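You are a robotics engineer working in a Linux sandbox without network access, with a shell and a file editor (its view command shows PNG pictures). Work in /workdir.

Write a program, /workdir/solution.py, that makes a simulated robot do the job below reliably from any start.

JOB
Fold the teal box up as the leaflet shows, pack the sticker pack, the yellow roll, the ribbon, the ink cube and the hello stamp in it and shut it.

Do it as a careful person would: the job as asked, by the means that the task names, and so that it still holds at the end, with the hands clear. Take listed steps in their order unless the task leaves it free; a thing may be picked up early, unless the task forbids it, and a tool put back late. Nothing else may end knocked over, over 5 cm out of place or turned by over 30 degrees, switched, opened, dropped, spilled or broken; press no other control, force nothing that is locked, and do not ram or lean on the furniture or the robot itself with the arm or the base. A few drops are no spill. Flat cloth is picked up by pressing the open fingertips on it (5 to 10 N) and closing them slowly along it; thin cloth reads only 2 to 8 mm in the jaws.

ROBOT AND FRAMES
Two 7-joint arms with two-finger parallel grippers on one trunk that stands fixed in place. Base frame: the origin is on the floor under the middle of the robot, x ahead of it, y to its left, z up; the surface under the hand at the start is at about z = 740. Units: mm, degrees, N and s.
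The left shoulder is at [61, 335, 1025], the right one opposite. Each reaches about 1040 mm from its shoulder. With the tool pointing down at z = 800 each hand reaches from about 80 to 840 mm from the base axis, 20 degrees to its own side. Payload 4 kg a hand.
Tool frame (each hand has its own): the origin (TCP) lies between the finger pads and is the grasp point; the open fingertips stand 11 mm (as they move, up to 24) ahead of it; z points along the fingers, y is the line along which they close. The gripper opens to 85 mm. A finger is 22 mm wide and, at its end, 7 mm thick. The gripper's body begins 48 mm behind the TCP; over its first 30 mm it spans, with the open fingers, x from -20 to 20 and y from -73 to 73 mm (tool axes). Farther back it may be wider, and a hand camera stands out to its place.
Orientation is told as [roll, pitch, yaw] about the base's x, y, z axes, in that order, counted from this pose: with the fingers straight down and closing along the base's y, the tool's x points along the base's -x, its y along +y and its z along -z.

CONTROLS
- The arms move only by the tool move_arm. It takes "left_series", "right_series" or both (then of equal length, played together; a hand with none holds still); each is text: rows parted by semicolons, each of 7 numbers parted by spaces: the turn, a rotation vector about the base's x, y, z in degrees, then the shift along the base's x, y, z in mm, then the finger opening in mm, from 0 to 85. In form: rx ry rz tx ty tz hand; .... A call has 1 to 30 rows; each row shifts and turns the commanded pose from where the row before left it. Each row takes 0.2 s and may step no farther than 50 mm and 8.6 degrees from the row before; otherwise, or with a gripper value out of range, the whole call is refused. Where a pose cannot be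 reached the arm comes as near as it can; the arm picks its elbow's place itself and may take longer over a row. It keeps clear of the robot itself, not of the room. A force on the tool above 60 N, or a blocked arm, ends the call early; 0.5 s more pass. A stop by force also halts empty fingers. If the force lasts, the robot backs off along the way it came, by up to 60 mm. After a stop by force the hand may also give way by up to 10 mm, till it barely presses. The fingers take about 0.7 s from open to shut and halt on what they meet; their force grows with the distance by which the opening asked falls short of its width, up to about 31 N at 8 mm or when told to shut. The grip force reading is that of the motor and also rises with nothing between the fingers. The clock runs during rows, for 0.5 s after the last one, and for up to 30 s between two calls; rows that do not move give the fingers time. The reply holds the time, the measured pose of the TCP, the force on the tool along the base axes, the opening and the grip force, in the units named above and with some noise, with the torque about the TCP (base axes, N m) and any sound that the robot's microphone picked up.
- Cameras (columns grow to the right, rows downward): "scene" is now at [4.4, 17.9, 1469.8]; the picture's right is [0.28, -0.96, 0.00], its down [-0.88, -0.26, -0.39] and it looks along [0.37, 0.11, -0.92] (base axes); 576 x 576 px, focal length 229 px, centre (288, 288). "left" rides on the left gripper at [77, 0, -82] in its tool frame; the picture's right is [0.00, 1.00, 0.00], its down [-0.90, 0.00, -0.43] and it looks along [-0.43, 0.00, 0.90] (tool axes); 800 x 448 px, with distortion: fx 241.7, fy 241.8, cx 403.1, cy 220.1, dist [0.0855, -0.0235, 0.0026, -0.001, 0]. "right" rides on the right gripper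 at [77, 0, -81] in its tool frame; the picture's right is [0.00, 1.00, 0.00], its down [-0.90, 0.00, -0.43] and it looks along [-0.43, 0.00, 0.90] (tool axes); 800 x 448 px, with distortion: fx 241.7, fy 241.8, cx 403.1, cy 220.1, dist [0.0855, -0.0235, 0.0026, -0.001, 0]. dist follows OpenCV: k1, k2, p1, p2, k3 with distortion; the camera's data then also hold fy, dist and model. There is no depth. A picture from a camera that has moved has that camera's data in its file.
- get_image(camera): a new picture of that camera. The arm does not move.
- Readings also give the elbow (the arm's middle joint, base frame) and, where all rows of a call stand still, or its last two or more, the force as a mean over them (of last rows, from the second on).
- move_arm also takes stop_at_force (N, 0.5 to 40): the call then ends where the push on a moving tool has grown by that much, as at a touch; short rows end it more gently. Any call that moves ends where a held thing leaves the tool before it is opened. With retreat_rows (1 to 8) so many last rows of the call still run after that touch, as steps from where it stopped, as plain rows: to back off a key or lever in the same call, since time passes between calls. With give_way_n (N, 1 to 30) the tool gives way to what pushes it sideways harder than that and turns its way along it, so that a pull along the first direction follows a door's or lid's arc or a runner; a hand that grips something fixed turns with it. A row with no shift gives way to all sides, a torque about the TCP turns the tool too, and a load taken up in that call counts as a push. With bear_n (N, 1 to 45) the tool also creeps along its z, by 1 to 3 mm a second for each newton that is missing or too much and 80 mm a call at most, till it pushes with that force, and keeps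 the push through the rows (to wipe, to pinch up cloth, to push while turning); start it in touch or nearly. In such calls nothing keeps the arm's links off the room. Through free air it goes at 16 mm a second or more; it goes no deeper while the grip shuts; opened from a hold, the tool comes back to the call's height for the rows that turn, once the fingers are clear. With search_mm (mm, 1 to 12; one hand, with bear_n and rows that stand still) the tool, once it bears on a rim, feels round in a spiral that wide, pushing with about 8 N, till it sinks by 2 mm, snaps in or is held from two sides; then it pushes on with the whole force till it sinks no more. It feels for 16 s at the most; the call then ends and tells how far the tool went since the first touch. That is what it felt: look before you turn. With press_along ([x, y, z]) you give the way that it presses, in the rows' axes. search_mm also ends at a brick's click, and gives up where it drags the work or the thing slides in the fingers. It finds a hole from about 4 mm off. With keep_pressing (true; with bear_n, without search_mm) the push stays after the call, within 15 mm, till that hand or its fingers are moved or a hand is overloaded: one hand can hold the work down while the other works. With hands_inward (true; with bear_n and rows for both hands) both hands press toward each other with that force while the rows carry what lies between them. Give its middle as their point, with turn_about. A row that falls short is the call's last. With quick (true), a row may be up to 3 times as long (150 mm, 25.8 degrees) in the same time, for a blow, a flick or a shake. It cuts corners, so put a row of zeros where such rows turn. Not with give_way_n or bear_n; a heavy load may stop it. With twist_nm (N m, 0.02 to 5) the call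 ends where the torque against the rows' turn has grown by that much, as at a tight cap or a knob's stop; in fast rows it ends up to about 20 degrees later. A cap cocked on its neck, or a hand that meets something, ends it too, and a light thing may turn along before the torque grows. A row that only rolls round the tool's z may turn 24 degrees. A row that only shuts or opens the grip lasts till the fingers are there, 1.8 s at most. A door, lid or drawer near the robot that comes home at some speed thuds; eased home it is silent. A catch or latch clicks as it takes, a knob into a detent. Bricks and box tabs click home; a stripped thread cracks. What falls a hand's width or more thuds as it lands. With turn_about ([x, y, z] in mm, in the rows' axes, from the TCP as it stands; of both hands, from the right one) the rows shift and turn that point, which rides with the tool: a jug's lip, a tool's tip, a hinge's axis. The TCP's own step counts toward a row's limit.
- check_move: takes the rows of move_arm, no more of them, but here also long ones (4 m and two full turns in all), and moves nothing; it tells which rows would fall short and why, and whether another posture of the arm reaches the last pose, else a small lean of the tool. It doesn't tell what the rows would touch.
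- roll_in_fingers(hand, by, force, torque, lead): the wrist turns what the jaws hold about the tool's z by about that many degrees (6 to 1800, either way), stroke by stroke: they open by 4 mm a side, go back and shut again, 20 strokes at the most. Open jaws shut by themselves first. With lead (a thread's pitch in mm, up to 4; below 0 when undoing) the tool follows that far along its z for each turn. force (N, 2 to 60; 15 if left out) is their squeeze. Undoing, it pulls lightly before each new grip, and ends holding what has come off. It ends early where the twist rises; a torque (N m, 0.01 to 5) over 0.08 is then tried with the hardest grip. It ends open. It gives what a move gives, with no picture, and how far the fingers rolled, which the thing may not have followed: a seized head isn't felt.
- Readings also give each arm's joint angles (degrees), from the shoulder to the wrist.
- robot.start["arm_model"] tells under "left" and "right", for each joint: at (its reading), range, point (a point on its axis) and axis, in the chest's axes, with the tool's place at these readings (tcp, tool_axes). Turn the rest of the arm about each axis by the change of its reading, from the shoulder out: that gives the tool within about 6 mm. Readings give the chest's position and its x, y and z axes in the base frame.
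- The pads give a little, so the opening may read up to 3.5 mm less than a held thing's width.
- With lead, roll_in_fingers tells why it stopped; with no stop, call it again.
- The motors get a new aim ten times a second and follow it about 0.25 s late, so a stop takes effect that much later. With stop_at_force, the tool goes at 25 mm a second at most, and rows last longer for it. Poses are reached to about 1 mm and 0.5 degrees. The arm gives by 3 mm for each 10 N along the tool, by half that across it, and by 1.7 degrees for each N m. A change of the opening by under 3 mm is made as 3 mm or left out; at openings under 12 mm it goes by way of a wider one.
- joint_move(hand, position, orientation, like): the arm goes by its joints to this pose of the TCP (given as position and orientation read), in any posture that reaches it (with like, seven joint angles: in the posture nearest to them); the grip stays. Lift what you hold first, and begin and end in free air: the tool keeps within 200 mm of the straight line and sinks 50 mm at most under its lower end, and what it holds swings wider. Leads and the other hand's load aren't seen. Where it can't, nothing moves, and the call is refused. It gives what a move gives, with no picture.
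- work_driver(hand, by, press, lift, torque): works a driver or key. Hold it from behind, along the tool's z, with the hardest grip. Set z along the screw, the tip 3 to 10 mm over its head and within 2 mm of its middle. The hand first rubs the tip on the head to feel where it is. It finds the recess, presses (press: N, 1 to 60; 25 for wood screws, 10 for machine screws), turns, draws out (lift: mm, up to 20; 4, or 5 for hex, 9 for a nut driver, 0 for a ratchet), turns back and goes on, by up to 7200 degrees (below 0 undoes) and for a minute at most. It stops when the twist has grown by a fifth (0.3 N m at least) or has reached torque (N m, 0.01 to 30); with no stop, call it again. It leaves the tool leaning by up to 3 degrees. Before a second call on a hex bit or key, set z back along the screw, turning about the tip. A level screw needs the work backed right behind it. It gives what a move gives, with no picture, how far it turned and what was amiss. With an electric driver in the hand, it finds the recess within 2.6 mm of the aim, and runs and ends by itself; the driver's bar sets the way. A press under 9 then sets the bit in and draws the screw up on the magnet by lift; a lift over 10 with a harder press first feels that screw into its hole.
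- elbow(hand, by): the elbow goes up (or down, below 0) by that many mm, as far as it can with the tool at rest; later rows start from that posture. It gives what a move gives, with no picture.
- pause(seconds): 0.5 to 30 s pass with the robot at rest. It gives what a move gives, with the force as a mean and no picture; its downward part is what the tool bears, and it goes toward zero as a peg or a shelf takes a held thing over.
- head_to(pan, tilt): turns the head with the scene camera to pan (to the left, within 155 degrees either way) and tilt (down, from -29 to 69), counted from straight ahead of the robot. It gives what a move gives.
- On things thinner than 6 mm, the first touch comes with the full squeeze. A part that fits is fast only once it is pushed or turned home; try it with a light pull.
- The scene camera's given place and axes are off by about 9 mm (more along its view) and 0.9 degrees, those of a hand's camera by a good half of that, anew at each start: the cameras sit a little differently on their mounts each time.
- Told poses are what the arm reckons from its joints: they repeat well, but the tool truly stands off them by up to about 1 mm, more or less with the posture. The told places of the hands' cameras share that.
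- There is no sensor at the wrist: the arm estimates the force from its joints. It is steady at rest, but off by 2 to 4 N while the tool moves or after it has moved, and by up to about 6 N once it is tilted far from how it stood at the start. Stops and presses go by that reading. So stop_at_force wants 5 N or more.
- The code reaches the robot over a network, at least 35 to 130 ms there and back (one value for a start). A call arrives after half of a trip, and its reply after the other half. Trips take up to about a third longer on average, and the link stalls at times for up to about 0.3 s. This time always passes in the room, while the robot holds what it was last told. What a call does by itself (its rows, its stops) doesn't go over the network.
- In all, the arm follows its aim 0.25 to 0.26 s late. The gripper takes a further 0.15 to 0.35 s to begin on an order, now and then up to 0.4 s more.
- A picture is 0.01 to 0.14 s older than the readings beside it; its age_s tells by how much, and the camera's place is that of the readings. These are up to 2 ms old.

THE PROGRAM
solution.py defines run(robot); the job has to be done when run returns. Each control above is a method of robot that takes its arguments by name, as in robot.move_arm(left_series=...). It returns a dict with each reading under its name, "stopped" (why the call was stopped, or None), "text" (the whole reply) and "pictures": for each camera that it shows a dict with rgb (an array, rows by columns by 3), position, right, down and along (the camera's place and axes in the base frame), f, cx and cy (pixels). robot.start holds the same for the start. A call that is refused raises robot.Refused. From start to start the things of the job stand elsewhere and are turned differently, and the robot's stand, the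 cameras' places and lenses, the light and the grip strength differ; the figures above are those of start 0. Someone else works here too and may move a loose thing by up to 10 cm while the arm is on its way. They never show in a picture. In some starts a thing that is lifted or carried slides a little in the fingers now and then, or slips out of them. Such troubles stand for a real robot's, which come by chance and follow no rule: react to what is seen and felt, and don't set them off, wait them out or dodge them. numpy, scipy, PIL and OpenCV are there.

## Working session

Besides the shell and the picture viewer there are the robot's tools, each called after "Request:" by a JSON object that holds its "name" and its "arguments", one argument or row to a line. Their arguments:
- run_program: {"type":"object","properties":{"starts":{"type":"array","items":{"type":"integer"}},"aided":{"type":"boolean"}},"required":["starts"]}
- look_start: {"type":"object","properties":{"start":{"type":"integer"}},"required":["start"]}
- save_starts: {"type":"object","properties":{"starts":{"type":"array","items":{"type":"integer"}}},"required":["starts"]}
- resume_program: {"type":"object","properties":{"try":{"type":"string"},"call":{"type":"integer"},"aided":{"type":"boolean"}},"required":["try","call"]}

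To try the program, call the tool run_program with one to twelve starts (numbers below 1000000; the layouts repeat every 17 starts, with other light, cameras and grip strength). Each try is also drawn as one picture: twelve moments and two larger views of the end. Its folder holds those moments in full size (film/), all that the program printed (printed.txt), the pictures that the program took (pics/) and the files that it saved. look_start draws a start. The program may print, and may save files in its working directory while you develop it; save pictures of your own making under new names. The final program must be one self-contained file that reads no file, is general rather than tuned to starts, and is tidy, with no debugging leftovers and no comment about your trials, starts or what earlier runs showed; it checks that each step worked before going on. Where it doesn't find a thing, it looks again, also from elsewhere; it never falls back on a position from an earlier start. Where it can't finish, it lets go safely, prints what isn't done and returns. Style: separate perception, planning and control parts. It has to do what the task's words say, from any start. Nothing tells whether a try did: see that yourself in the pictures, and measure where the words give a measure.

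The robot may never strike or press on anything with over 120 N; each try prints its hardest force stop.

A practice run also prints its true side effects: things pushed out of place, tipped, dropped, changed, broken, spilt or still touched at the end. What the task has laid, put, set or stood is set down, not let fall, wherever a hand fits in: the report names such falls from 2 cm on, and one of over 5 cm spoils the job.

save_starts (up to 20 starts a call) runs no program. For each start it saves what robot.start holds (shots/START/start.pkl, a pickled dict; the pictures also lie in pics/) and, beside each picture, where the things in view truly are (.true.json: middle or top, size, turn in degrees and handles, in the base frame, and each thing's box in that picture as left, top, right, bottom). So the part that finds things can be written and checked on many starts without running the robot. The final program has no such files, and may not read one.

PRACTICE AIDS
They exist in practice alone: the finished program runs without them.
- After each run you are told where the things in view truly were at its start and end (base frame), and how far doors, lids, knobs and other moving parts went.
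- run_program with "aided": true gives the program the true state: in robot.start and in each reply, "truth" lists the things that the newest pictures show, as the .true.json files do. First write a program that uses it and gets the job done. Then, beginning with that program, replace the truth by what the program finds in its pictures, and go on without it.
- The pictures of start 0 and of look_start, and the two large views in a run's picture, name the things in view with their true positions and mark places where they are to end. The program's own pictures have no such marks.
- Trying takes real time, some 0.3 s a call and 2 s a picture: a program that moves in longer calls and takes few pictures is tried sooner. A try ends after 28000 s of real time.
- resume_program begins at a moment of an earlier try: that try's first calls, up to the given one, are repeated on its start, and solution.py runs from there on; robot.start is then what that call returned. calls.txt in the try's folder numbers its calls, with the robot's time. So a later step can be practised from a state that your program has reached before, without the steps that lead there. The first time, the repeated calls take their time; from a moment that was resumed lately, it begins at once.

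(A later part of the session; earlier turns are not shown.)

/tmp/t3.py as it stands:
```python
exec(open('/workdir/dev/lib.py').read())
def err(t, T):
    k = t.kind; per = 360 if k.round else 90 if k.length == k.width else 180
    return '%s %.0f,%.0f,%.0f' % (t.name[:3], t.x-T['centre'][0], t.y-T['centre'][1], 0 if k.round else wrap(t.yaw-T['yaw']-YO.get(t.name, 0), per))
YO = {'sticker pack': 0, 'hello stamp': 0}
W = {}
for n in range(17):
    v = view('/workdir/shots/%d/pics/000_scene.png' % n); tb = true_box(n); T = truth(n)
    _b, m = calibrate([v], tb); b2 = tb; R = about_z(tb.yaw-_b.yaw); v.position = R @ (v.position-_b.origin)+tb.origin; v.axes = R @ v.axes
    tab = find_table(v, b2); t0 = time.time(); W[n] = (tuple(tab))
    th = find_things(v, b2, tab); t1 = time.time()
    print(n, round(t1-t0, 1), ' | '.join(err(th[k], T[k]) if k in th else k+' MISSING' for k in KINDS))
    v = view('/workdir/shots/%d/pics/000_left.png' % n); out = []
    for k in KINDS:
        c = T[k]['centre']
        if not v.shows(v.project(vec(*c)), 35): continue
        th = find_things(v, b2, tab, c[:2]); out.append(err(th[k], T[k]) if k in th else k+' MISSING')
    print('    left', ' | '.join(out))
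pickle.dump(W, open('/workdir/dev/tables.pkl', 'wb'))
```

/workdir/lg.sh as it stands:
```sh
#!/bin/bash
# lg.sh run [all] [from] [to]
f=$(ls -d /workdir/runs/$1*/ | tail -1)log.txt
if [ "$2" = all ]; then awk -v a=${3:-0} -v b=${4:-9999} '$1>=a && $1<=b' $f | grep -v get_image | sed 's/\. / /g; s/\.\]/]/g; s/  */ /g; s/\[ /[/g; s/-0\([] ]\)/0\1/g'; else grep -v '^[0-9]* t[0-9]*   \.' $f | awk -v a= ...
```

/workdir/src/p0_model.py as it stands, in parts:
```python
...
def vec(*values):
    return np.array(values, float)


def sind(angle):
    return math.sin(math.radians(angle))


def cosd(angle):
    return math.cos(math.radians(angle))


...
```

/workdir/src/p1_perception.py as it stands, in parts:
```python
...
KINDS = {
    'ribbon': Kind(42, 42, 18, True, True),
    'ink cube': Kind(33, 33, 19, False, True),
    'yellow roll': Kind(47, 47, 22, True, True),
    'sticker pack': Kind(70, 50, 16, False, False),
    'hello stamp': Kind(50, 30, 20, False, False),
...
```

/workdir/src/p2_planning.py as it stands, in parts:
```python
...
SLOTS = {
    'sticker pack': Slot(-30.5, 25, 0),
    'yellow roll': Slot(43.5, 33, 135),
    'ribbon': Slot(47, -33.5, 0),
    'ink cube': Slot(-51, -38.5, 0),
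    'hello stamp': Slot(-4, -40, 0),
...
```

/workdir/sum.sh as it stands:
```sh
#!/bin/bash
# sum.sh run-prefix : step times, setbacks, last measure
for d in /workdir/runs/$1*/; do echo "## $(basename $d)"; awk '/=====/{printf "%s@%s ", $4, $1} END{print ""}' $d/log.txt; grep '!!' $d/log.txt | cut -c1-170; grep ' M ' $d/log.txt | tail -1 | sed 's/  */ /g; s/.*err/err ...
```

Request:
{"name": "run_program", "arguments": {
  "starts": [17,27,29,30,32,33],
  "aided": true
}}

```text
start 17: the program ran to its end; ended at 892 s after 391 calls; force stops 0; side effects: none; picture: runs/064_start17/film.png
truly, at the start (base frame, mm): teal box middle [409.0, -109.0, 741.0], turned 165.0 degrees; sticker pack middle [490.0, 136.0, 748.0], turned -57.0 degrees; teal box inside top [408.0, -110.0, 743.0], turned 165.0 degrees; yellow roll middle [479.0, 245.0, 751.0], turned 138.0 degrees; ribbon middle [314.0, 105.0, 749.0], turned -25.0 degrees; ink cube middle [368.0, 170.0, 749.0], turned 170.0 degrees; hello stamp middle [319.0, 334.0, 750.0], turned 14.0 degrees; black thumb nut middle [500.0, 500.0, 867.0], turned -90.0 degrees; white drive gear middle [500.0, 500.0, 853.0], turned -90.0 degrees; brass sleeve middle [500.0, 500.0, 815.0], turned -90.0 degrees; green guide wheel middle [500.0, 500.0, 801.0], turned -90.0 degrees; worn roller middle [500.0, 500.0, 782.0], turned -90.0 degrees; feed spindle leaflet middle [729.0, 500.0, 873.0], turned -90.0 degrees; new roller middle [450.0, 380.0, 754.0], turned -90.0 degrees; teal box left side middle [514.0, -137.0, 741.0], turned to 0.0 degrees (shut 90.0, open 0.0); teal box back wall middle [381.0, -209.0, 741.0], turned to -0.0 degrees (shut 90.0, open 0.0)
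truly, at the end (base frame, mm): teal box middle [413.0, -232.0, 741.0], turned -179.0 degrees; teal box inside top [413.0, -234.0, 743.0], turned -179.0 degrees; teal box wall top middle [412.0, -153.0, 787.0], turned to 80.9 degrees (shut 90.0, open 0.0); teal box front wall middle [412.0, -150.0, 764.0], turned to 89.4 degrees (shut 90.0, open 0.0); teal box inner wall middle [412.0, -157.0, 765.0], turned to 98.0 degrees (shut 90.0, open 0.0); teal box lid flap middle [412.0, -162.0, 768.0], turned to 86.8 degrees (shut 90.0, open 0.0); teal box left front ear middle [470.0, -153.0, 764.0], turned to 89.6 degrees (shut 90.0, open 0.0); teal box back wall middle [414.0, -315.0, 764.0], turned to 87.4 degrees (shut 90.0, open 0.0); teal box lid middle [413.0, -239.0, 786.0], turned to 92.8 degrees (shut 90.0, open 0.0); teal box left back ear middle [475.0, -309.0, 764.0], turned to 89.6 degrees (shut 90.0, open 0.0); teal box left lid wing middle [494.0, -235.0, 769.0], turned to 92.6 degrees (shut 90.0, open 0.0); teal box right lid wing middle [331.0, -237.0, 769.0], turned to 91.3 degrees (shut 90.0, open 0.0); teal box left side middle [500.0, -231.0, 764.0], turned to 89.1 degrees (shut 90.0, open 0.0); teal box right side middle [326.0, -233.0, 764.0], turned to 89.1 degrees (shut 90.0, open 0.0); teal box leaflet middle [699.0, -93.0, 873.0], turned -94.0 degrees
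truly, parts that move: teal box left side turns from 90 (shut) to 0 (open) degrees: 0 at the start, 0 to 147 on the way, 89.1 at the end; teal box back wall turns from 90 (shut) to 0 (open) degrees: -0 at the start, -0.1 to 91.4 on the way, 87.4 at the end; teal box wall top turns from 90 (shut) to 0 (open) degrees: -0 at the start, -0 to 98.4 on the way, 80.9 at the end; teal box inner wall turns from 90 (shut) to 0 (open) degrees: 0 at the start, 0 to 101 on the way, 98 at the end; teal box lid turns from 90 (shut) to 0 (open) degrees: 0 at the start, -0.4 to 92.8 on the way, 92.8 at the end; teal box front wall turns from 90 (shut) to 0 (open) degrees: -0 at the start, -0.2 to 107.9 on the way, 89.4 at the end; teal box left lid wing turns from 90 (shut) to 0 (open) degrees: 0 at the start, 0 to 165.7 on the way, 92.6 at the end; teal box right lid wing turns from 90 (shut) to 0 (open) degrees: 0 at the start, 0 to 162.7 on the way, 91.3 at the end
packing the yellow roll: the box is not where it was
done t=892

start 27: the program ran to its end; ended at 829 s after 371 calls; force stops 0; side effects: none; picture: runs/064_start27/film.png
truly, at the start (base frame, mm): teal box middle [504.0, -100.0, 741.0], turned 147.0 degrees; sticker pack middle [374.0, 97.0, 748.0], turned -100.0 degrees; teal box inside top [503.0, -101.0, 743.0], turned 147.0 degrees; yellow roll middle [621.0, 199.0, 751.0], turned 55.0 degrees; ribbon middle [515.0, 188.0, 749.0], turned -36.0 degrees; ink cube middle [587.0, 317.0, 749.0], turned -132.0 degrees; hello stamp middle [439.0, 265.0, 750.0], turned 104.0 degrees; black thumb nut middle [550.0, 450.0, 867.0], turned -90.0 degrees; white drive gear middle [550.0, 450.0, 853.0], turned -90.0 degrees; orange collar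 middle [550.0, 450.0, 841.0], turned -90.0 degrees; ball bearing middle [550.0, 450.0, 829.0], turned -90.0 degrees; brass sleeve middle [550.0, 450.0, 815.0], turned -90.0 degrees; green guide wheel middle [550.0, 450.0, 801.0], turned -90.0 degrees; new roller middle [500.0, 330.0, 754.0], turned -90.0 degrees; worn roller middle [550.0, 450.0, 782.0], turned -90.0 degrees; teal box back wall middle [447.0, -187.0, 741.0], turned to -0.0 degrees (shut 90.0, open 0.0)
truly, at the end (base frame, mm): teal box middle [445.0, -227.0, 741.0], turned -177.0 degrees; teal box inside top [445.0, -229.0, 743.0], turned -177.0 degrees; teal box wall top middle [441.0, -148.0, 787.0], turned to 80.0 degrees (shut 90.0, open 0.0); teal box front wall middle [440.0, -145.0, 764.0], turned to 89.4 degrees (shut 90.0, open 0.0); teal box inner wall middle [441.0, -152.0, 766.0], turned to 99.0 degrees (shut 90.0, open 0.0); teal box lid flap middle [441.0, -157.0, 768.0], turned to 87.1 degrees (shut 90.0, open 0.0); teal box left front ear middle [499.0, -145.0, 764.0], turned to 89.6 degrees (shut 90.0, open 0.0); teal box back wall middle [450.0, -309.0, 764.0], turned to 87.5 degrees (shut 90.0, open 0.0); teal box lid middle [445.0, -234.0, 786.0], turned to 92.5 degrees (shut 90.0, open 0.0); teal box left back ear middle [511.0, -301.0, 764.0], turned to 90.0 degrees (shut 90.0, open 0.0); teal box left lid wing middle [525.0, -226.0, 769.0], turned to 97.3 degrees (shut 90.0, open 0.0); teal box right lid wing middle [364.0, -235.0, 769.0], turned to 91.7 degrees (shut 90.0, open 0.0); teal box right side middle [358.0, -232.0, 764.0], turned to 89.1 degrees (shut 90.0, open 0.0); teal box left side middle [532.0, -222.0, 764.0], turned to 89.1 degrees (shut 90.0, open 0.0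); teal box leaflet middle [774.0, -139.0, 873.0], turned -90.0 degrees; new roller middle [500.0, 330.0, 754.0], turned -90.0 degrees
truly, parts that move: teal box back wall turns from 90 (shut) to 0 (open) degrees: -0 at the start, -0.8 to 91.3 on the way, 87.5 at the end; teal box wall top turns from 90 (shut) to 0 (open) degrees: -0 at the start, -0 to 81.8 on the way, 80 at the end; teal box front wall turns from 90 (shut) to 0 (open) degrees: -0 at the start, -0.2 to 90.6 on the way, 89.4 at the end; teal box inner wall turns from 90 (shut) to 0 (open) degrees: 0 at the start, 0 to 124.7 on the way, 99 at the end; teal box lid turns from 90 (shut) to 0 (open) degrees: 0 at the start, -0.2 to 92.5 on the way, 92.5 at the end; teal box right front ear turns from 90 (shut) to 0 (open) degrees: -0 at the start, -55.8 to 150.9 on the way, 89.6 at the end; teal box left lid wing turns from 90 (shut) to 0 (open) degrees: 0 at the start, 0 to 168.3 on the way, 97.3 at the end; teal box right lid wing turns from 90 (shut) to 0 (open) degrees: 0 at the start, 0 to 163.5 on the way, 91.7 at the end
packing the sticker pack: it is not between the fingers
done t=828

start 29: the program ran to its end; ended at 757 s after 356 calls; force stops 0; side effects: none; picture: runs/064_start29/film.png
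truly, at the start (base frame, mm): teal box middle [408.0, -196.0, 741.0], turned 156.0 degrees; sticker pack middle [478.0, 44.0, 748.0], turned 147.0 degrees; teal box inside top [407.0, -198.0, 743.0], turned 156.0 degrees; yellow roll middle [325.0, 239.0, 751.0], turned -113.0 degrees; ribbon middle [500.0, 256.0, 749.0], turned 90.0 degrees; ink cube middle [299.0, 4.0, 749.0], turned 15.0 degrees; hello stamp middle [351.0, 89.0, 750.0], turned 57.0 degrees; black thumb nut middle [500.0, 450.0, 867.0], turned -90.0 degrees; white drive gear middle [500.0, 450.0, 853.0], turned -90.0 degrees; orange collar middle [500.0, 450.0, 841.0], turned -90.0 degrees; teal box left side middle [507.0, -241.0, 741.0], turned to 0.0 degrees (shut 90.0, open 0.0); new roller middle [450.0, 330.0, 754.0], turned -90.0 degrees; ball bearing middle [500.0, 450.0, 829.0], turned -90.0 degrees; teal box left back ear middle [464.0, -336.0, 741.0], turned to 0.0 degrees (shut 90.0, open 0.0); brass sleeve middle [500.0, 450.0, 815.0], turned -90.0 degrees; teal box left front ear middle [551.0, -144.0, 741.0], turned to -0.0 degrees (shut 90.0, open 0.0)
truly, at the end (base frame, mm): teal box middle [424.0, -225.0, 741.0], turned -178.0 degrees; teal box inside top [424.0, -227.0, 743.0], turned -178.0 degrees; teal box wall top middle [422.0, -147.0, 787.0], turned to 81.4 degrees (shut 90.0, open 0.0); teal box front wall middle [422.0, -143.0, 764.0], turned to 89.4 degrees (shut 90.0, open 0.0); teal box inner wall middle [422.0, -150.0, 765.0], turned to 97.6 degrees (shut 90.0, open 0.0); teal box lid flap middle [422.0, -155.0, 769.0], turned to 87.4 degrees (shut 90.0, open 0.0); teal box left front ear middle [480.0, -145.0, 764.0], turned to 89.6 degrees (shut 90.0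, open 0.0); teal box back wall middle [427.0, -308.0, 764.0], turned to 87.6 degrees (shut 90.0, open 0.0); teal box lid middle [424.0, -232.0, 787.0], turned to 92.2 degrees (shut 90.0, open 0.0); teal box left back ear middle [488.0, -301.0, 764.0], turned to 89.8 degrees (shut 90.0, open 0.0); teal box left lid wing middle [506.0, -226.0, 769.0], turned to 91.5 degrees (shut 90.0, open 0.0); teal box right lid wing middle [343.0, -231.0, 769.0], turned to 92.7 degrees (shut 90.0, open 0.0); teal box left side middle [511.0, -222.0, 764.0], turned to 89.1 degrees (shut 90.0, open 0.0); teal box right side middle [337.0, -228.0, 764.0], turned to 89.1 degrees (shut 90.0, open 0.0); teal box leaflet middle [729.0, -140.0, 873.0], turned -90.0 degrees; new roller middle [450.0, 330.0, 754.0], turned -90.0 degrees
truly, parts that move: teal box left side turns from 90 (shut) to 0 (open) degrees: 0 at the start, 0 to 154.9 on the way, 89.1 at the end; teal box left back ear turns from 90 (shut) to 0 (open) degrees: 0 at the start, -58 to 157.6 on the way, 89.8 at the end; teal box left front ear turns from 90 (shut) to 0 (open) degrees: -0 at the start, -58.1 to 151.9 on the way, 89.6 at the end; teal box lid turns from 90 (shut) to 0 (open) degrees: -0 at the start, -0.2 to 92.2 on the way, 92.2 at the end; teal box back wall turns from 90 (shut) to 0 (open) degrees: -0 at the start, -0.7 to 91.4 on the way, 87.6 at the end; teal box inner wall turns from 90 (shut) to 0 (open) degrees: 0 at the start, 0 to 126.4 on the way, 97.6 at the end; teal box wall top turns from 90 (shut) to 0 (open) degrees: -0 at the start, -0 to 82.6 on the way, 81.4 at the end; teal box left lid wing turns from 90 (shut) to 0 (open) degrees: 0 at the start, 0 to 164.2 on the way, 91.5 at the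 end
done t=757

start 30: the program ran to its end; ended at 774 s after 348 calls; force stops 0; side effects: none; picture: runs/064_start30/film.png
truly, at the start (base frame, mm): teal box middle [374.0, -216.0, 741.0], turned -173.0 degrees; sticker pack middle [414.0, 206.0, 748.0], turned 61.0 degrees; teal box inside top [374.0, -218.0, 743.0], turned -173.0 degrees; yellow roll middle [475.0, -36.0, 751.0], turned 17.0 degrees; ribbon middle [324.0, 239.0, 749.0], turned -87.0 degrees; ink cube middle [481.0, 41.0, 749.0], turned -17.0 degrees; hello stamp middle [305.0, 64.0, 750.0], turned -106.0 degrees; teal box left side middle [483.0, -203.0, 741.0], turned to 0.0 degrees (shut 90.0, open 0.0); teal box leaflet middle [716.0, -228.0, 873.0], turned -94.0 degrees; teal box left back ear middle [495.0, -306.0, 741.0], turned to 0.0 degrees (shut 90.0, open 0.0); teal box left front ear middle [469.0, -97.0, 741.0], turned to -0.0 degrees (shut 90.0, open 0.0); black thumb nut middle [500.0, 400.0, 867.0], turned -90.0 degrees; teal box front wall middle [361.0, -113.0, 741.0], turned to -0.0 degrees (shut 90.0, open 0.0); teal box back wall middle [387.0, -320.0, 741.0], turned to -0.0 degrees (shut 90.0, open 0.0); white drive gear middle [500.0, 400.0, 853.0], turned -90.0 degrees; teal box wall top middle [358.0, -87.0, 741.0], turned to -0.0 degrees (shut 90.0, open 0.0)
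truly, at the end (base frame, mm): teal box middle [426.0, -234.0, 741.0], turned -179.0 degrees; teal box inside top [426.0, -236.0, 743.0], turned -179.0 degrees; teal box wall top middle [424.0, -155.0, 787.0], turned to 86.4 degrees (shut 90.0, open 0.0); teal box front wall middle [424.0, -152.0, 764.0], turned to 89.3 degrees (shut 90.0, open 0.0); teal box lid flap middle [424.0, -164.0, 769.0], turned to 87.1 degrees (shut 90.0, open 0.0); teal box inner wall middle [424.0, -159.0, 765.0], turned to 92.7 degrees (shut 90.0, open 0.0); teal box left front ear middle [482.0, -154.0, 764.0], turned to 89.6 degrees (shut 90.0, open 0.0); teal box back wall middle [428.0, -317.0, 764.0], turned to 87.3 degrees (shut 90.0, open 0.0); teal box lid middle [426.0, -241.0, 787.0], turned to 92.4 degrees (shut 90.0, open 0.0); teal box left back ear middle [489.0, -311.0, 764.0], turned to 89.3 degrees (shut 90.0, open 0.0); teal box left lid wing middle [508.0, -236.0, 770.0], turned to 91.3 degrees (shut 90.0, open 0.0); teal box right lid wing middle [345.0, -240.0, 770.0], turned to 92.6 degrees (shut 90.0, open 0.0); teal box left side middle [513.0, -232.0, 764.0], turned to 89.1 degrees (shut 90.0, open 0.0); teal box right side middle [339.0, -236.0, 764.0], turned to 89.1 degrees (shut 90.0, open 0.0); teal box leaflet middle [716.0, -228.0, 873.0], turned -94.0 degrees; new roller middle [450.0, 280.0, 754.0], turned -90.0 degrees
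truly, parts that move: teal box left side turns from 90 (shut) to 0 (open) degrees: 0 at the start, 0 to 150.9 on the way, 89.1 at the end; teal box left back ear turns from 90 (shut) to 0 (open) degrees: 0 at the start, -43.8 to 156 on the way, 89.3 at the end; teal box left front ear turns from 90 (shut) to 0 (open) degrees: -0 at the start, -43.8 to 151.3 on the way, 89.6 at the end; teal box front wall turns from 90 (shut) to 0 (open) degrees: -0 at the start, -0.2 to 90.7 on the way, 89.3 at the end; teal box back wall turns from 90 (shut) to 0 (open) degrees: -0 at the start, -0.1 to 91 on the way, 87.3 at the end; teal box wall top turns from 90 (shut) to 0 (open) degrees: -0 at the start, -0 to 98.2 on the way, 86.4 at the end; teal box lid turns from 90 (shut) to 0 (open) degrees: 0 at the start, -0.2 to 92.4 on the way, 92.4 at the end; teal box inner wall turns from 90 (shut) to 0 (open) degrees: 0 at the start, 0 to 109 on the way, 92.7 at the end
packing the hello stamp: there is no room to take it
done t=774

start 32: the program ran to its end; ended at 699 s after 331 calls; force stops 0; side effects: none; picture: runs/064_start32/film.png
truly, at the start (base frame, mm): teal box middle [437.0, -235.0, 741.0], turned -164.0 degrees; sticker pack middle [641.0, -11.0, 748.0], turned 162.0 degrees; teal box inside top [437.0, -237.0, 743.0], turned -164.0 degrees; yellow roll middle [566.0, 181.0, 751.0], turned -138.0 degrees; ribbon middle [472.0, 50.0, 749.0], turned 95.0 degrees; ink cube middle [356.0, 71.0, 749.0], turned 51.0 degrees; hello stamp middle [445.0, 236.0, 750.0], turned 106.0 degrees; black thumb nut middle [550.0, 350.0, 867.0], turned -90.0 degrees; white drive gear middle [550.0, 350.0, 853.0], turned -90.0 degrees; orange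 collar middle [550.0, 350.0, 841.0], turned -90.0 degrees; teal box left back ear middle [570.0, -306.0, 741.0], turned to 0.0 degrees (shut 90.0, open 0.0); teal box leaflet middle [750.0, -288.0, 873.0], turned -88.0 degrees; ball bearing middle [550.0, 350.0, 829.0], turned -90.0 degrees; teal box back wall middle [465.0, -336.0, 741.0], turned to -0.0 degrees (shut 90.0, open 0.0); brass sleeve middle [550.0, 350.0, 815.0], turned -90.0 degrees; teal box left lid wing middle [588.0, -407.0, 741.0], turned to 0.0 degrees (shut 90.0, open 0.0)
truly, at the end (base frame, mm): teal box middle [448.0, -228.0, 741.0], turned -179.0 degrees; teal box inside top [448.0, -229.0, 743.0], turned -179.0 degrees; teal box wall top middle [447.0, -149.0, 787.0], turned to 80.8 degrees (shut 90.0, open 0.0); teal box front wall middle [447.0, -146.0, 764.0], turned to 89.4 degrees (shut 90.0, open 0.0); teal box inner wall middle [447.0, -153.0, 765.0], turned to 98.2 degrees (shut 90.0, open 0.0); teal box lid flap middle [447.0, -157.0, 768.0], turned to 87.1 degrees (shut 90.0, open 0.0); teal box left front ear middle [505.0, -148.0, 764.0], turned to 89.6 degrees (shut 90.0, open 0.0); teal box back wall middle [450.0, -310.0, 764.0], turned to 87.6 degrees (shut 90.0, open 0.0); teal box lid middle [448.0, -234.0, 786.0], turned to 92.5 degrees (shut 90.0, open 0.0); teal box left back ear middle [511.0, -305.0, 764.0], turned to 89.4 degrees (shut 90.0, open 0.0); teal box right lid wing middle [367.0, -233.0, 769.0], turned to 90.7 degrees (shut 90.0, open 0.0); teal box left lid wing middle [530.0, -230.0, 769.0], turned to 90.4 degrees (shut 90.0, open 0.0); teal box right side middle [361.0, -229.0, 764.0], turned to 89.1 degrees (shut 90.0, open 0.0); teal box left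 side middle [535.0, -226.0, 764.0], turned to 89.1 degrees (shut 90.0, open 0.0); teal box leaflet middle [750.0, -288.0, 873.0], turned -88.0 degrees; new roller middle [500.0, 230.0, 754.0], turned -90.0 degrees
truly, parts that move: teal box left back ear turns from 90 (shut) to 0 (open) degrees: 0 at the start, -31.3 to 155.8 on the way, 89.4 at the end; teal box back wall turns from 90 (shut) to 0 (open) degrees: -0 at the start, -0.1 to 91.1 on the way, 87.6 at the end; teal box left lid wing turns from 90 (shut) to 0 (open) degrees: 0 at the start, 0 to 162.2 on the way, 90.4 at the end; teal box lid turns from 90 (shut) to 0 (open) degrees: 0 at the start, -0.2 to 92.5 on the way, 92.5 at the end; teal box inner wall turns from 90 (shut) to 0 (open) degrees: 0 at the start, 0 to 108 on the way, 98.2 at the end; teal box wall top turns from 90 (shut) to 0 (open) degrees: -0 at the start, -0 to 98.4 on the way, 80.8 at the end; teal box front wall turns from 90 (shut) to 0 (open) degrees: -0 at the start, -0.2 to 90.7 on the way, 89.4 at the end; teal box right lid wing turns from 90 (shut) to 0 (open) degrees: 0 at the start, 0 to 162.8 on the way, 90.7 at the end
packing the hello stamp: there is no room to take it
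done t=699

start 33: the program ran to its end; ended at 720 s after 331 calls; force stops 0; side effects: none; picture: runs/064_start33/film.png
truly, at the start (base frame, mm): teal box middle [475.0, -252.0, 741.0], turned 171.0 degrees; sticker pack middle [491.0, 104.0, 748.0], turned 77.0 degrees; teal box inside top [475.0, -254.0, 743.0], turned 171.0 degrees; yellow roll middle [652.0, -9.0, 751.0], turned 153.0 degrees; ribbon middle [571.0, 28.0, 749.0], turned -2.0 degrees; ink cube middle [336.0, 105.0, 749.0], turned -53.0 degrees; hello stamp middle [368.0, 4.0, 750.0], turned 11.0 degrees; black thumb nut middle [500.0, 350.0, 867.0], turned -90.0 degrees; white drive gear middle [500.0, 350.0, 853.0], turned -90.0 degrees; orange collar middle [500.0, 350.0, 841.0], turned -90.0 degrees; new roller middle [450.0, 230.0, 754.0], turned -90.0 degrees; ball bearing middle [500.0, 350.0, 829.0], turned -90.0 degrees; brass sleeve middle [500.0, 350.0, 815.0], turned -90.0 degrees; green guide wheel middle [500.0, 350.0, 801.0], turned -90.0 degrees; teal box back wall middle [460.0, -355.0, 741.0], turned to -0.0 degrees (shut 90.0, open 0.0); teal box right side middle [367.0, -236.0, 741.0], turned to 0.0 degrees (shut 90.0, open 0.0)
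truly, at the end (base frame, mm): teal box middle [419.0, -227.0, 741.0], turned -178.0 degrees; teal box inside top [420.0, -229.0, 743.0], turned -178.0 degrees; teal box wall top middle [417.0, -149.0, 787.0], turned to 80.7 degrees (shut 90.0, open 0.0); teal box front wall middle [417.0, -145.0, 764.0], turned to 89.4 degrees (shut 90.0, open 0.0); teal box inner wall middle [417.0, -153.0, 765.0], turned to 98.2 degrees (shut 90.0, open 0.0); teal box lid flap middle [417.0, -157.0, 769.0], turned to 87.2 degrees (shut 90.0, open 0.0); teal box left front ear middle [475.0, -147.0, 764.0], turned to 89.6 degrees (shut 90.0, open 0.0); teal box back wall middle [422.0, -310.0, 764.0], turned to 87.4 degrees (shut 90.0, open 0.0); teal box lid middle [420.0, -234.0, 787.0], turned to 92.4 degrees (shut 90.0, open 0.0); teal box left back ear middle [483.0, -304.0, 764.0], turned to 89.5 degrees (shut 90.0, open 0.0); teal box right lid wing middle [340.0, -234.0, 770.0], turned to 99.1 degrees (shut 90.0, open 0.0); teal box left lid wing middle [502.0, -229.0, 770.0], turned to 89.5 degrees (shut 90.0, open 0.0); teal box right side middle [333.0, -230.0, 764.0], turned to 89.1 degrees (shut 90.0, open 0.0); teal box left side middle [506.0, -225.0, 764.0], turned to 89.1 degrees (shut 90.0, open 0.0); teal box leaflet middle [724.0, -314.0, 873.0], turned -92.0 degrees; new roller middle [450.0, 230.0, 754.0], turned -90.0 degrees
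truly, parts that move: teal box back wall turns from 90 (shut) to 0 (open) degrees: -0 at the start, -0.6 to 91.2 on the way, 87.4 at the end; teal box right side turns from 90 (shut) to 0 (open) degrees: 0 at the start, 0 to 154 on the way, 89.1 at the end; teal box left side turns from 90 (shut) to 0 (open) degrees: 0 at the start, 0 to 148.6 on the way, 89.1 at the end; teal box lid turns from 90 (shut) to 0 (open) degrees: 0 at the start, -0.3 to 92.4 on the way, 92.4 at the end; teal box inner wall turns from 90 (shut) to 0 (open) degrees: 0 at the start, 0 to 125.5 on the way, 98.2 at the end; teal box wall top turns from 90 (shut) to 0 (open) degrees: -0 at the start, -0 to 82 on the way, 80.7 at the end; teal box front wall turns from 90 (shut) to 0 (open) degrees: -0 at the start, -0.1 to 90.6 on the way, 89.4 at the end; teal box right lid wing turns from 90 (shut) to 0 (open) degrees: 0 at the start, 0 to 171.8 on the way, 99.1 at the end
done t=720
```

```bash
cd /workdir; ./sum.sh 064; for s in 17 30 32; do n=$(grep '!!' runs/064_start$s/log.txt | head -1 | cut -d' ' -f1); echo "## $s $n"; W=330 ./lg.sh 064_start$s "" $((n-14)) $((n+16)) | sed 's/ fs .* back / back /'; done
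```

```text
## 064_start17
0@0 1@10 2@61 3@114 4@183 5@201 6@258 7@269 8@285 9@324 10@340 11@355 12@370 
294 t696 !! packing the yellow roll: the box is not where it was
391 t892 !! done t=892
err [-1.2 -0.6 0.2] fs 89/89 ns 89/89 ffe 90/90 fbe 85/90 nfe 90/90 nbe 89/90 front 90/89 rim 81/81 inner 98/98 back 90/87 lid 88/93 flap 86/87 fw 92/93 nw 93/91
## 064_start27
0@0 1@11 2@63 3@109 4@156 5@172 6@248 7@259 8@290 9@305 10@320 11@335 12@350 
266 t620 !! packing the sticker pack: it is not between the fingers
371 t828 !! done t=828
err [-0.7 -0.5 0.6] fs 89/89 ns 89/89 ffe 90/90 fbe 87/90 nfe 90/90 nbe 88/90 front 90/89 rim 81/80 inner 98/99 back 88/88 lid 91/92 flap 86/87 fw 98/97 nw 93/92
## 064_start29
0@0 1@11 2@62 3@122 4@165 5@181 6@246 7@257 8@273 9@290 10@305 11@320 12@335 
356 t757 !! done t=757
err [-2.4 -1.4 -0.4] fs 89/89 ns 89/89 ffe 90/90 fbe 90/90 nfe 90/90 nbe 90/90 front 90/89 rim 81/81 inner 98/98 back 88/88 lid 97/92 flap 86/87 fw 94/92 nw 96/93
## 064_start30
0@0 1@11 2@65 3@111 4@156 5@171 6@229 7@240 8@257 9@272 10@287 11@302 12@327 
302 t671 !! packing the hello stamp: there is no room to take it
348 t774 !! done t=774
err [-1.1 -1.2 -0.1] fs 89/89 ns 89/89 ffe 90/90 fbe 90/89 nfe 90/90 nbe 88/89 front 90/89 rim 81/86 inner 98/93 back 88/87 lid 91/92 flap 86/87 fw 93/91 nw 95/93
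## 064_start32
0@0 1@11 2@64 3@110 4@143 5@161 6@211 7@222 8@239 9@255 10@270 11@285 12@310 
285 t606 !! packing the hello stamp: there is no room to take it
331 t699 !! done t=699
err [-0.5 -0.3 0.4] fs 89/89 ns 89/89 ffe 90/90 fbe 90/89 nfe 90/90 nbe 87/89 front 90/89 rim 81/81 inner 98/98 back 87/88 lid 91/92 flap 86/87 fw 91/90 nw 92/91
## 064_start33
0@0 1@11 2@64 3@107 4@151 5@166 6@223 7@234 8@250 9@265 10@280 11@295 12@310 
331 t720 !! done t=720
err [-0.8 -0.7 0.2] fs 89/89 ns 89/89 ffe 90/90 fbe 88/90 nfe 90/90 nbe 90/90 front 90/89 rim 81/81 inner 98/98 back 87/87 lid 94/92 flap 86/87 fw 91/90 nw 101/99
## 17 294
285 t678 M 0.80 all 0.80 [411.4 -237.4 1.7] err [-0.6 0.6 0.7] back 40/40 flap 49/50 fw 93/94 nw 92/92
285 t678 T left pack [-32.2 25.7 -0.2] e[-1.6 0.3 0.5]
285 t678 ===== 8 packing the yellow roll
287 t683 T left ribbon [-86. 345.1 -1.7] e[1. -0.1 0. ] cube [-30.2 407.5 -10.7] e[0.8 -1. 1. ] roll [82. 480.7 -1.7] e[-0.2 0.5 0. ] stamp [-75.3 573. 13.3] e[-0.2 -1. 1. ]
294 t696 M 0.30 all 0.30 [411.3 -236. 1.9] err [-0.7 2. 0.9] back 38/40 flap 49/50 fw 93/94 nw 92/92
294 t696 !! packing the yellow roll: the box is not where it was
302 t708 M 0.84 0.68 all 0.76 [412.7 -237.7 1.7] err [0.7 0.3 0.7] back 39/40 flap 49/50 fw 93/94 nw 90/92
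305 t714 M 0.84 all 0.84 [411.3 -237.5 1.8] err [-0.7 0.5 0.8] back 40/40 flap 49/50 fw 93/94 nw 92/92
305 t714 T left pack [-32.1 25.6 -0.3] e[-1.6 0.1 0.5]
307 t716 M 0.81 all 0.81 [411.3 -237.6 1.7] err [-0.7 0.4 0.7] back 40/40 flap 49/50 fw 93/94 nw 92/92
307 t716 T left pack [-32.4 25.8 -0.2] e[-1.8 0.2 0.5]
309 t722 T scene ribbon [-87.3 344.4 -1.7] e[-0.3 -0.9 0. ] cube [-30.4 407.8 -9.2] e[0.6 -0.9 2.5] roll [82.3 480.3 -1.7] e[-0.9 -1. 0. ] pack [-28.1 23.7 1.3] e[2.5 -1.7 2. ] stamp [-76.5 573.2 10.3] e[-1.5 -0.9 -2. ]
## 30 302
289 t644 T left cube [67.8 279.6 -18.2] e[2.1 1.4 0.5]
296 t660 M 0.81 all 0.81 [424.8 -239.9 1.7] err [-1.2 -0.9 -0.3] back 40/40 flap 46/48 fw 91/92 nw 94/94
302 t671 M 0.90 all 0.90 [424.5 -239.1 1.8] err [-1.5 -0.1 -0.2] back 39/40 flap 46/48 fw 91/92 nw 94/94
302 t671 T left ribbon [41. -35.3 -1.8] e[-1.4 -0.2 0. ] cube [-52.5 -39.1 -88.8] e[-0.7 0.2 1. ] roll [43.5 27.8 -1.8] e[-0.9 -1. 0. ] pack [-30.8 27.4 -0.3] e[-2.1 0.3 -0.5]
302 t671 ===== 11 packing the hello stamp
302 t671 !! packing the hello stamp: there is no room to take it
305 t680 M 0.65 0.86 all 0.79 [425.4 -240.4 1.8] err [-0.6 -1.4 -0.2] back 39/40 flap 48/48 fw 91/92 nw 91/94
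308 t687 M 0.88 all 0.88 [424.2 -239.1 1.8] err [-1.8 -0.1 -0.2] back 39/40 flap 48/48 fw 91/92 nw 94/94
308 t687 T left ribbon [41.2 -35.2 -1.8] e[-1.5 -0. 0. ] cube [-52.5 -39. -90.3] e[-1.1 0.3 -0.5] roll [43.6 27.9 -1.8] e[-1.1 -0.8 0. ] pack [-30.2 27.9 -0.3] e[-1.8 0.9 -0.5]
310 t689 M 0.89 all 0.89 [423.9 -238.9 1.8] err [-2.1 0.1 -0.2] back 39/40 flap 48/48 fw 91/92 nw 95/94
310 t689 T left ribbon [41. -35.3 -1.8] e[-2. 0.1 0. ] cube [-52.4 -39.2 -90.3] e[-1.3 0.3 -0.5] roll [43.6 27.9 -1.8] e[-1.4 -0.7 0. ] pack [-30.5 27.5 -0.3] e[-2.4 0.7 -0.5]
312 t696 T scene ribbon [45.3 -39. -1.8] e[2.4 -3.5 0. ] cube [-56.7 -39. -90.3] e[-5.5 0.4 -0.5] roll [50.1 24.8 -1.8] e[5.2 -3.6 0. ] pack [-27.8 24. 1.2] e[0.4 -2.8 1. ] stamp [-107.7 305. 74.7] e[1.9 -1.4 2.5]
314 t701 T left stamp [-109.7 308.9 73.2] e[-0.3 2.5 1. ]
## 32 285
272 t582 T left cube [-83. 309.7 -40.6] e[-1.3 2.5 0. ] stamp [9.8 471.3 -75.1] e[-1.9 1.5 0.5]
279 t596 M 0.76 all 0.76 [446.3 -235.1 1.4] err [-0.7 -2.1 -0.6] back 38/39 flap 47/49 fw 93/92 nw 93/92
285 t606 M 0.86 all 0.86 [446.1 -233.9 1.6] err [-0.9 -0.9 -0.4] back 38/39 flap 47/49 fw 93/92 nw 92/92
285 t606 T left ribbon [40.5 -33.9 -1.6] e[-1.5 -0.7 0. ] cube [-48.8 -41.1 -90.1] e[0.5 -0.4 0.5] roll [42.6 29.7 -1.6] e[-1.1 -1. 0. ] pack [-29.3 25. -0.1] e[-0.9 0.2 -0.5]
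285 t606 ===== 11 packing the hello stamp
285 t606 !! packing the hello stamp: there is no room to take it
288 t612 M 0.76 0.78 all 0.80 [446.7 -233.9 1.8] err [-0.3 -0.9 -0.2] back 38/39 flap 48/49 fw 93/92 nw 91/92
291 t618 M 0.87 all 0.87 [446.1 -234.2 1.6] err [-0.9 -1.2 -0.4] back 38/39 flap 48/49 fw 93/92 nw 92/92
291 t618 T left ribbon [40.5 -34. -1.6] e[-1.4 -1. 0. ] cube [-48.3 -40.6 -90.1] e[1. -0.2 0.5] roll [42.6 29.6 -1.6] e[-1.1 -1.3 0. ] pack [-29.3 24.9 -0.1] e[-0.8 -0.1 -0.5]
293 t620 M 0.85 all 0.85 [446.1 -234. 1.6] err [-0.9 -1. -0.4] back 38/39 flap 48/49 fw 93/92 nw 92/92
293 t620 T left ribbon [40.6 -34. -1.6] e[-1.4 -0.9 0. ] roll [42.7 29.6 -1.6] e[-1.1 -1.2 0. ] pack [-29.2 24.7 -0.1] e[-0.8 -0.1 -0.5]
295 t626 T scene ribbon [45.8 -34.8 -1.6] e[3.9 -1.5 0. ] cube [-51.9 -39.2 -90.1] e[-2.7 1.4 0.5] roll [49.2 28.9 -1.6] e[5.5 -1.7 0. ] pack [-25.1 22.9 2.9] e[3.3 -1.8 2.5] stamp [14. 468. -72.1] e[1.9 -1.8 3.5]
297 t631 T left stamp [9.7 469.8 -76.6] e[-2.4 -0.1 -1. ]
```

View /workdir/runs/064_start30/film.png

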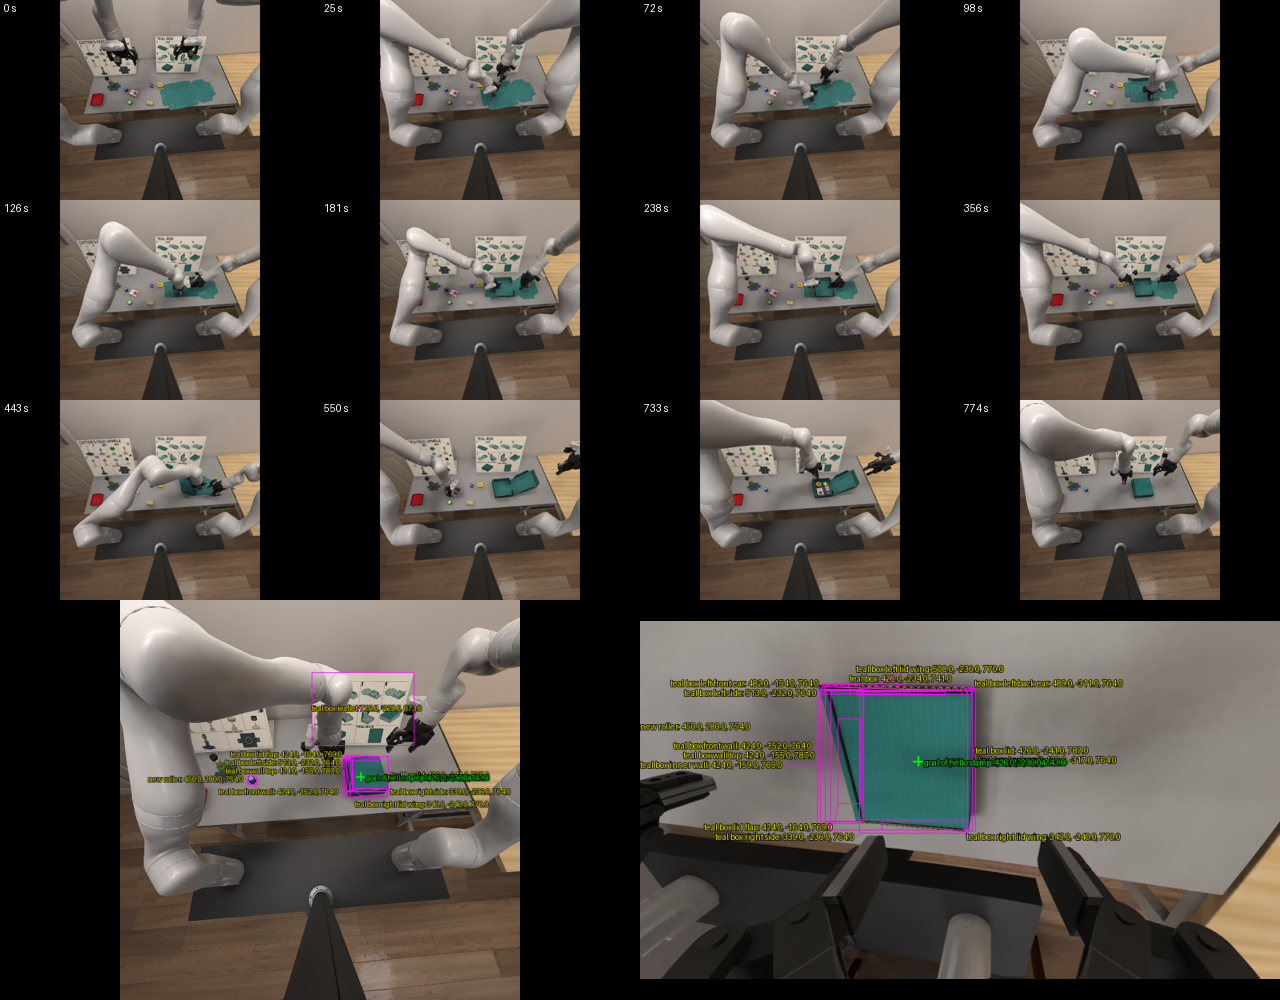

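```bash
cd /workdir; for s in 17 27 29 30 32 33; do grep ' T left' runs/064_start$s/log.txt | tail -1 | sed 's/  */ /g; s/\[ /[/g' | cut -c1-260; done; ./lg.sh 064_start32 "" 239 270 | grep ' T ' | cut -c1-200; python3 dev/t3.py 064_start32 242 "yellow roll" | cut -c1-200 | head -5;  python3 dev/t3.py 064_start32 258 "ribbon" | cut -c1-200 | head -6
```

```text
370 t845 T left ribbon [46.5 -34.5 -1.7] e[-1.9 -0.1 0. ] cube [-49.7 -39.5 -90.2] e[0.1 0. 0.5] roll [42.9 35.2 -1.7] e[-1.6 0.5 0. ] pack [-31.5 25.2 -0.2] e[-0.6 -0.8 0.5] stamp [-1.8 -40.1 -0.2] e[0. -0.1 -0.5]
350 t782 T left ribbon [45.6 -33.9 -3.8] e[-1.7 0.6 0. ] cube [-50.3 -39.9 -90.8] e[1. 0.3 -1. ] roll [42.5 33.9 -3.8] e[-1.3 1.1 0. ] pack [-29.9 26.2 0.7] e[-1. 0.6 1.5] stamp [-2.9 -41.5 -0.8] e[0.4 0.9 -1. ]
335 t712 T left ribbon [45.9 -35.2 -2.5] e[-1.2 -1.6 0. ] cube [-51.1 -38.3 -89.5] e[-0.1 0. 0. ] roll [42.8 31.7 -2.5] e[-0.3 -0.9 0. ] pack [-32.3 24.8 -1. ] e[-1.1 -0.1 -1.5] stamp [-3.1 -41.4 -1. ] e[-0.9 -0.9 -1.5]
327 t728 T left ribbon [40.1 -35.3 -1.8] e[-2.7 -0.3 0. ] cube [-52.8 -39.1 -88.8] e[-1.3 0.1 1. ] roll [43.6 27.9 -1.8] e[-1. -1. 0.] pack [-30.5 27.6 -0.3] e[-2.1 0.4 -0.5] stamp [-4.9 -40.9 -0.3] e[0.6 -0.3 -0.5]
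310 t654 T left ribbon [39.5 -33.9 -1.6] e[-2.4 -0.8 0. ] cube [-48.4 -40.1 -88.6] e[1. 0.6 2. ] roll [42.7 29.8 -1.6] e[-1. -1. 0.] pack [-29.3 25. -0.1] e[-0.8 0.2 -0.5] stamp [-3.5 -43.3 -0.1] e[0.9 -1.4 -0.5]
310 t675 T left ribbon [47.4 -34.7 -2.1] e[-1.3 0.2 0. ] cube [-51.2 -36.5 -89.1] e[0.2 0.8 1. ] roll [41.5 34. -2.1] e[-0.7 0.6 0. ] pack [-31.6 26.1 0.9] e[-1.4 1. 1. ] stamp [-5.3 -39.6 0.9] e[0.2 -0.6 1. ]
239 t516 T right pack [-29.2 24.5 1.1] e[0.9 0.6 1. ]
242 t525 T left ribbon [33.8 282.8 -1.9] e[0.1 0.9 0. ] roll [130.6 409.6 -1.9] e[-1.4 -0.2 0. ] stamp [10.3 468.2 -78.4] e[-2.6 -0.6 -2.5]
255 t547 T left roll [42.5 29.7 -1.6] e[-1. -1.1 0. ] pack [-29.2 24.6 -0.1] e[-0.6 -0.1 -0.5]
257 t552 T left ribbon [32.2 284.2 -1.6] e[-1.3 1. 0. ] cube [-84.1 308. -45.1] e[-2.2 0.6 -4.5]
270 t576 T left ribbon [40.5 -34. -1.6] e[-1.4 -0.8 0. ] roll [42.6 29.6 -1.6] e[-1.2 -1. 0. ] pack [-29.2 24.6 -0.1] e[-0.7 -0. -0.5]
{'ribbon': array([ 23.95, 280.06,   0.  ]), 'ink cube': array([-79.67, 306.04,   0.  ]), 'yellow roll': array([130.38, 408.13,   0.  ]), 'hello stamp': array([ 15.53, 467.52,   0.  ]), 'sticker pack':
Slot(u=43.5, v=33, yaw=135) ['3.2', '2.6', '4.1', '3.2', '4.1', '2.6'] ('left', array([43.5 , 33.  , 34.61]), array([135.,   0.,   0.])) 0.71
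Slot(u=42, v=33, yaw=0) ['0.5', '0.5', '0.5', '0.5', '0.5', '0.5'] None 0.47
Slot(u=42, v=33, yaw=90) ['0.7', '1.0', '1.0', '0.7', '1.0', '1.0'] None 0.51
Slot(u=48, v=33, yaw=0) ['0.5', '0.6', '0.5', '0.5', '0.5', '0.6'] None 0.53
{'ribbon': array([ 32.21, 284.19,   0.  ]), 'ink cube': array([-84.05, 307.99,   0.  ]), 'hello stamp': array([  9.01, 469.25,   0.  ]), 'sticker pack': array([-29.19,  24.63,   3.  ]), 'yellow roll':
Slot(u=47, v=-33.5, yaw=0) ['1.7', '2.0', '1.9', '1.7', '1.9', '2.0'] None 0.40
Slot(u=48, v=-33, yaw=90) ['0.7', '0.7', '0.7', '0.7', '0.7', '0.7'] None 0.44
Slot(u=42, v=-33, yaw=0) ['1.5', '1.2', '1.3', '1.5', '1.3', '1.2'] None 0.33
Slot(u=42, v=-33, yaw=90) ['5.3', '5.3', '5.3', '5.3', '5.3', '5.3'] ('left', array([ 42.  , -29.12,  33.03]), array([90.,  0., 10.])) 0.92
Slot(u=51, v=-30, yaw=0) ['0.8', '0.4', '0.5', '0.8', '0.5', '0.4'] None 0.47
```

```bash
cd /workdir; cat > dev/opt.py <<'EOF'
exec(open('/workdir/dev/lib.py').read())
from scipy.optimize import minimize
B = np.array([(cosd(a), sind(a)) for a in range(0, 360, 3)])
names = list(SLOTS)
def rot(a): return np.array([[cosd(a), -sind(a)], [sind(a), cosd(a)]])
def sup(P): d = P @ B.T; return d.min(0), d.max(0)
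def shapes(name, u, v, yaw):
    k = KINDS[name]; c = vec(u, v); R = rot(yaw)
    if k.round: d = B @ c; body = (d-k.width/2, d+k.width/2)
    else: body = sup(np.array([(1,1),(-1,1),(-1,-1),(1,-1)])*vec(k.length, k.width)/2 @ R.T+c)
    h = k.width/2+3.5
    F = [sup(np.array([(x, s*y) for x, y in ((-11,h),(11,h),(11,h+7),(-11,h+7),(8,h+13.5),(-8,h+13.5))]) @ R.T+c) for s in (1,-1)]
    return body, F
def gap(a, b): return (a[0]-b[1]).max()
def walls(s): return [84.5-s[1][0], 84.5+s[0][0], 72-s[1][30], 77.5+s[0][30]]
def gaps(x):
    S = [shapes(n, *x[3*i:3*i+3]) for i, n in enumerate(names)]; g = []
    for i, (b, F) in enumerate(S):
        g += [2+73-b[1][0], 2+73+b[0][0], 2+66-b[1][30], 2+70+b[0][30]]
        for f in F: g += [w+2.5 for w in walls(f)]
        for j in range(i): g += [gap(b, S[j][0])+1]+[gap(f, S[j][0]) for f in F]
    return np.array(g)
if __name__ == '__main__':
    x0 = np.ravel(list(SLOTS.values())).astype(float); print('now', gaps(x0).min())
    rng = np.random.default_rng(int(sys.argv[1])); t0 = time.time(); res = []
    while time.time()-t0 < 240:
        x = np.c_[rng.uniform(-50, 50, (5, 2)), rng.uniform(0, 180, 5)]; x[[0,3,4], 2] = rng.choice([0, 90], 3); x = x.ravel()
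        free = [i for i in range(15) if i not in (2, 11, 14)]
        def full(y): z = x.copy(); z[free] = y[:-1]*np.where(np.array(free) % 3 == 2, 2, 1); return z
        y0 = np.r_[x[free]/np.where(np.array(free) % 3 == 2, 2, 1), -20]
        r = minimize(lambda y: -y[-1], y0, jac=lambda y: -np.eye(13)[-1], constraints=dict(type='ineq', fun=lambda y: gaps(full(y))-y[-1]), method='SLSQP', options=dict(maxiter=30, eps=1e-3))
        z = full(r.x); res.append((gaps(z).min(), z))
    res.sort(key=lambda r: -r[0]); print(len(res))
    for g, z in res[:7]: print('%.1f' % g, z.round().astype(int).reshape(5, 3).tolist())
EOF
OMP_NUM_THREADS=1 python3 dev/opt.py 1 & OMP_NUM_THREADS=1 python3 dev/opt.py 2; wait
```

```text
now 4.705321112452445
1022
7.8 [[32, 25, 0], [-44, -4, 138], [-11, -43, 108], [-44, 43, 90], [42, -40, 0]]
6.9 [[-33, -31, 0], [6, 38, 105], [-47, 34, 43], [52, 34, 0], [45, -19, 90]]
6.8 [[28, -31, 0], [43, 37, 127], [-46, 36, 131], [-3, 34, 0], [-47, -16, 90]]
6.7 [[-5, -30, 90], [-22, 36, 121], [47, -34, 163], [-52, -28, 0], [48, 36, 90]]
6.7 [[27, 26, 0], [-6, -42, 101], [47, -40, 42], [-52, -33, 0], [-46, 15, 90]]
6.7 [[-33, 22, 0], [43, 38, 54], [8, -44, 90], [47, -8, 90], [-43, -41, 0]]
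6.7 [[-38, 25, 90], [45, -10, 136], [13, 29, 162], [7, -49, 90], [-48, -40, 90]]
now 4.705321112452445
1029
7.7 [[-28, -30, 0], [4, 25, 67], [-46, 34, 135], [51, 23, 0], [47, -29, 90]]
7.6 [[32, 25, 0], [-16, -41, 60], [-46, 0, 153], [-44, 44, 90], [47, -32, 90]]
7.3 [[28, 26, 90], [43, -41, 129], [-7, -35, 203], [-51, -39, 0], [-40, 27, 90]]
7.3 [[-33, -31, 0], [5, 24, 100], [-47, 34, -44], [51, 23, 0], [42, -25, 90]]
6.7 [[31, 26, 0], [-42, 31, 39], [-9, -41, 91], [-52, -33, 0], [43, -38, 0]]
6.7 [[33, 26, 0], [-32, 25, 24], [-47, -36, 134], [52, -40, 0], [4, -41, 0]]
6.7 [[-38, 26, 90], [-39, -38, 98], [13, 6, 15], [46, 45, 90], [48, -37, 90]]
```

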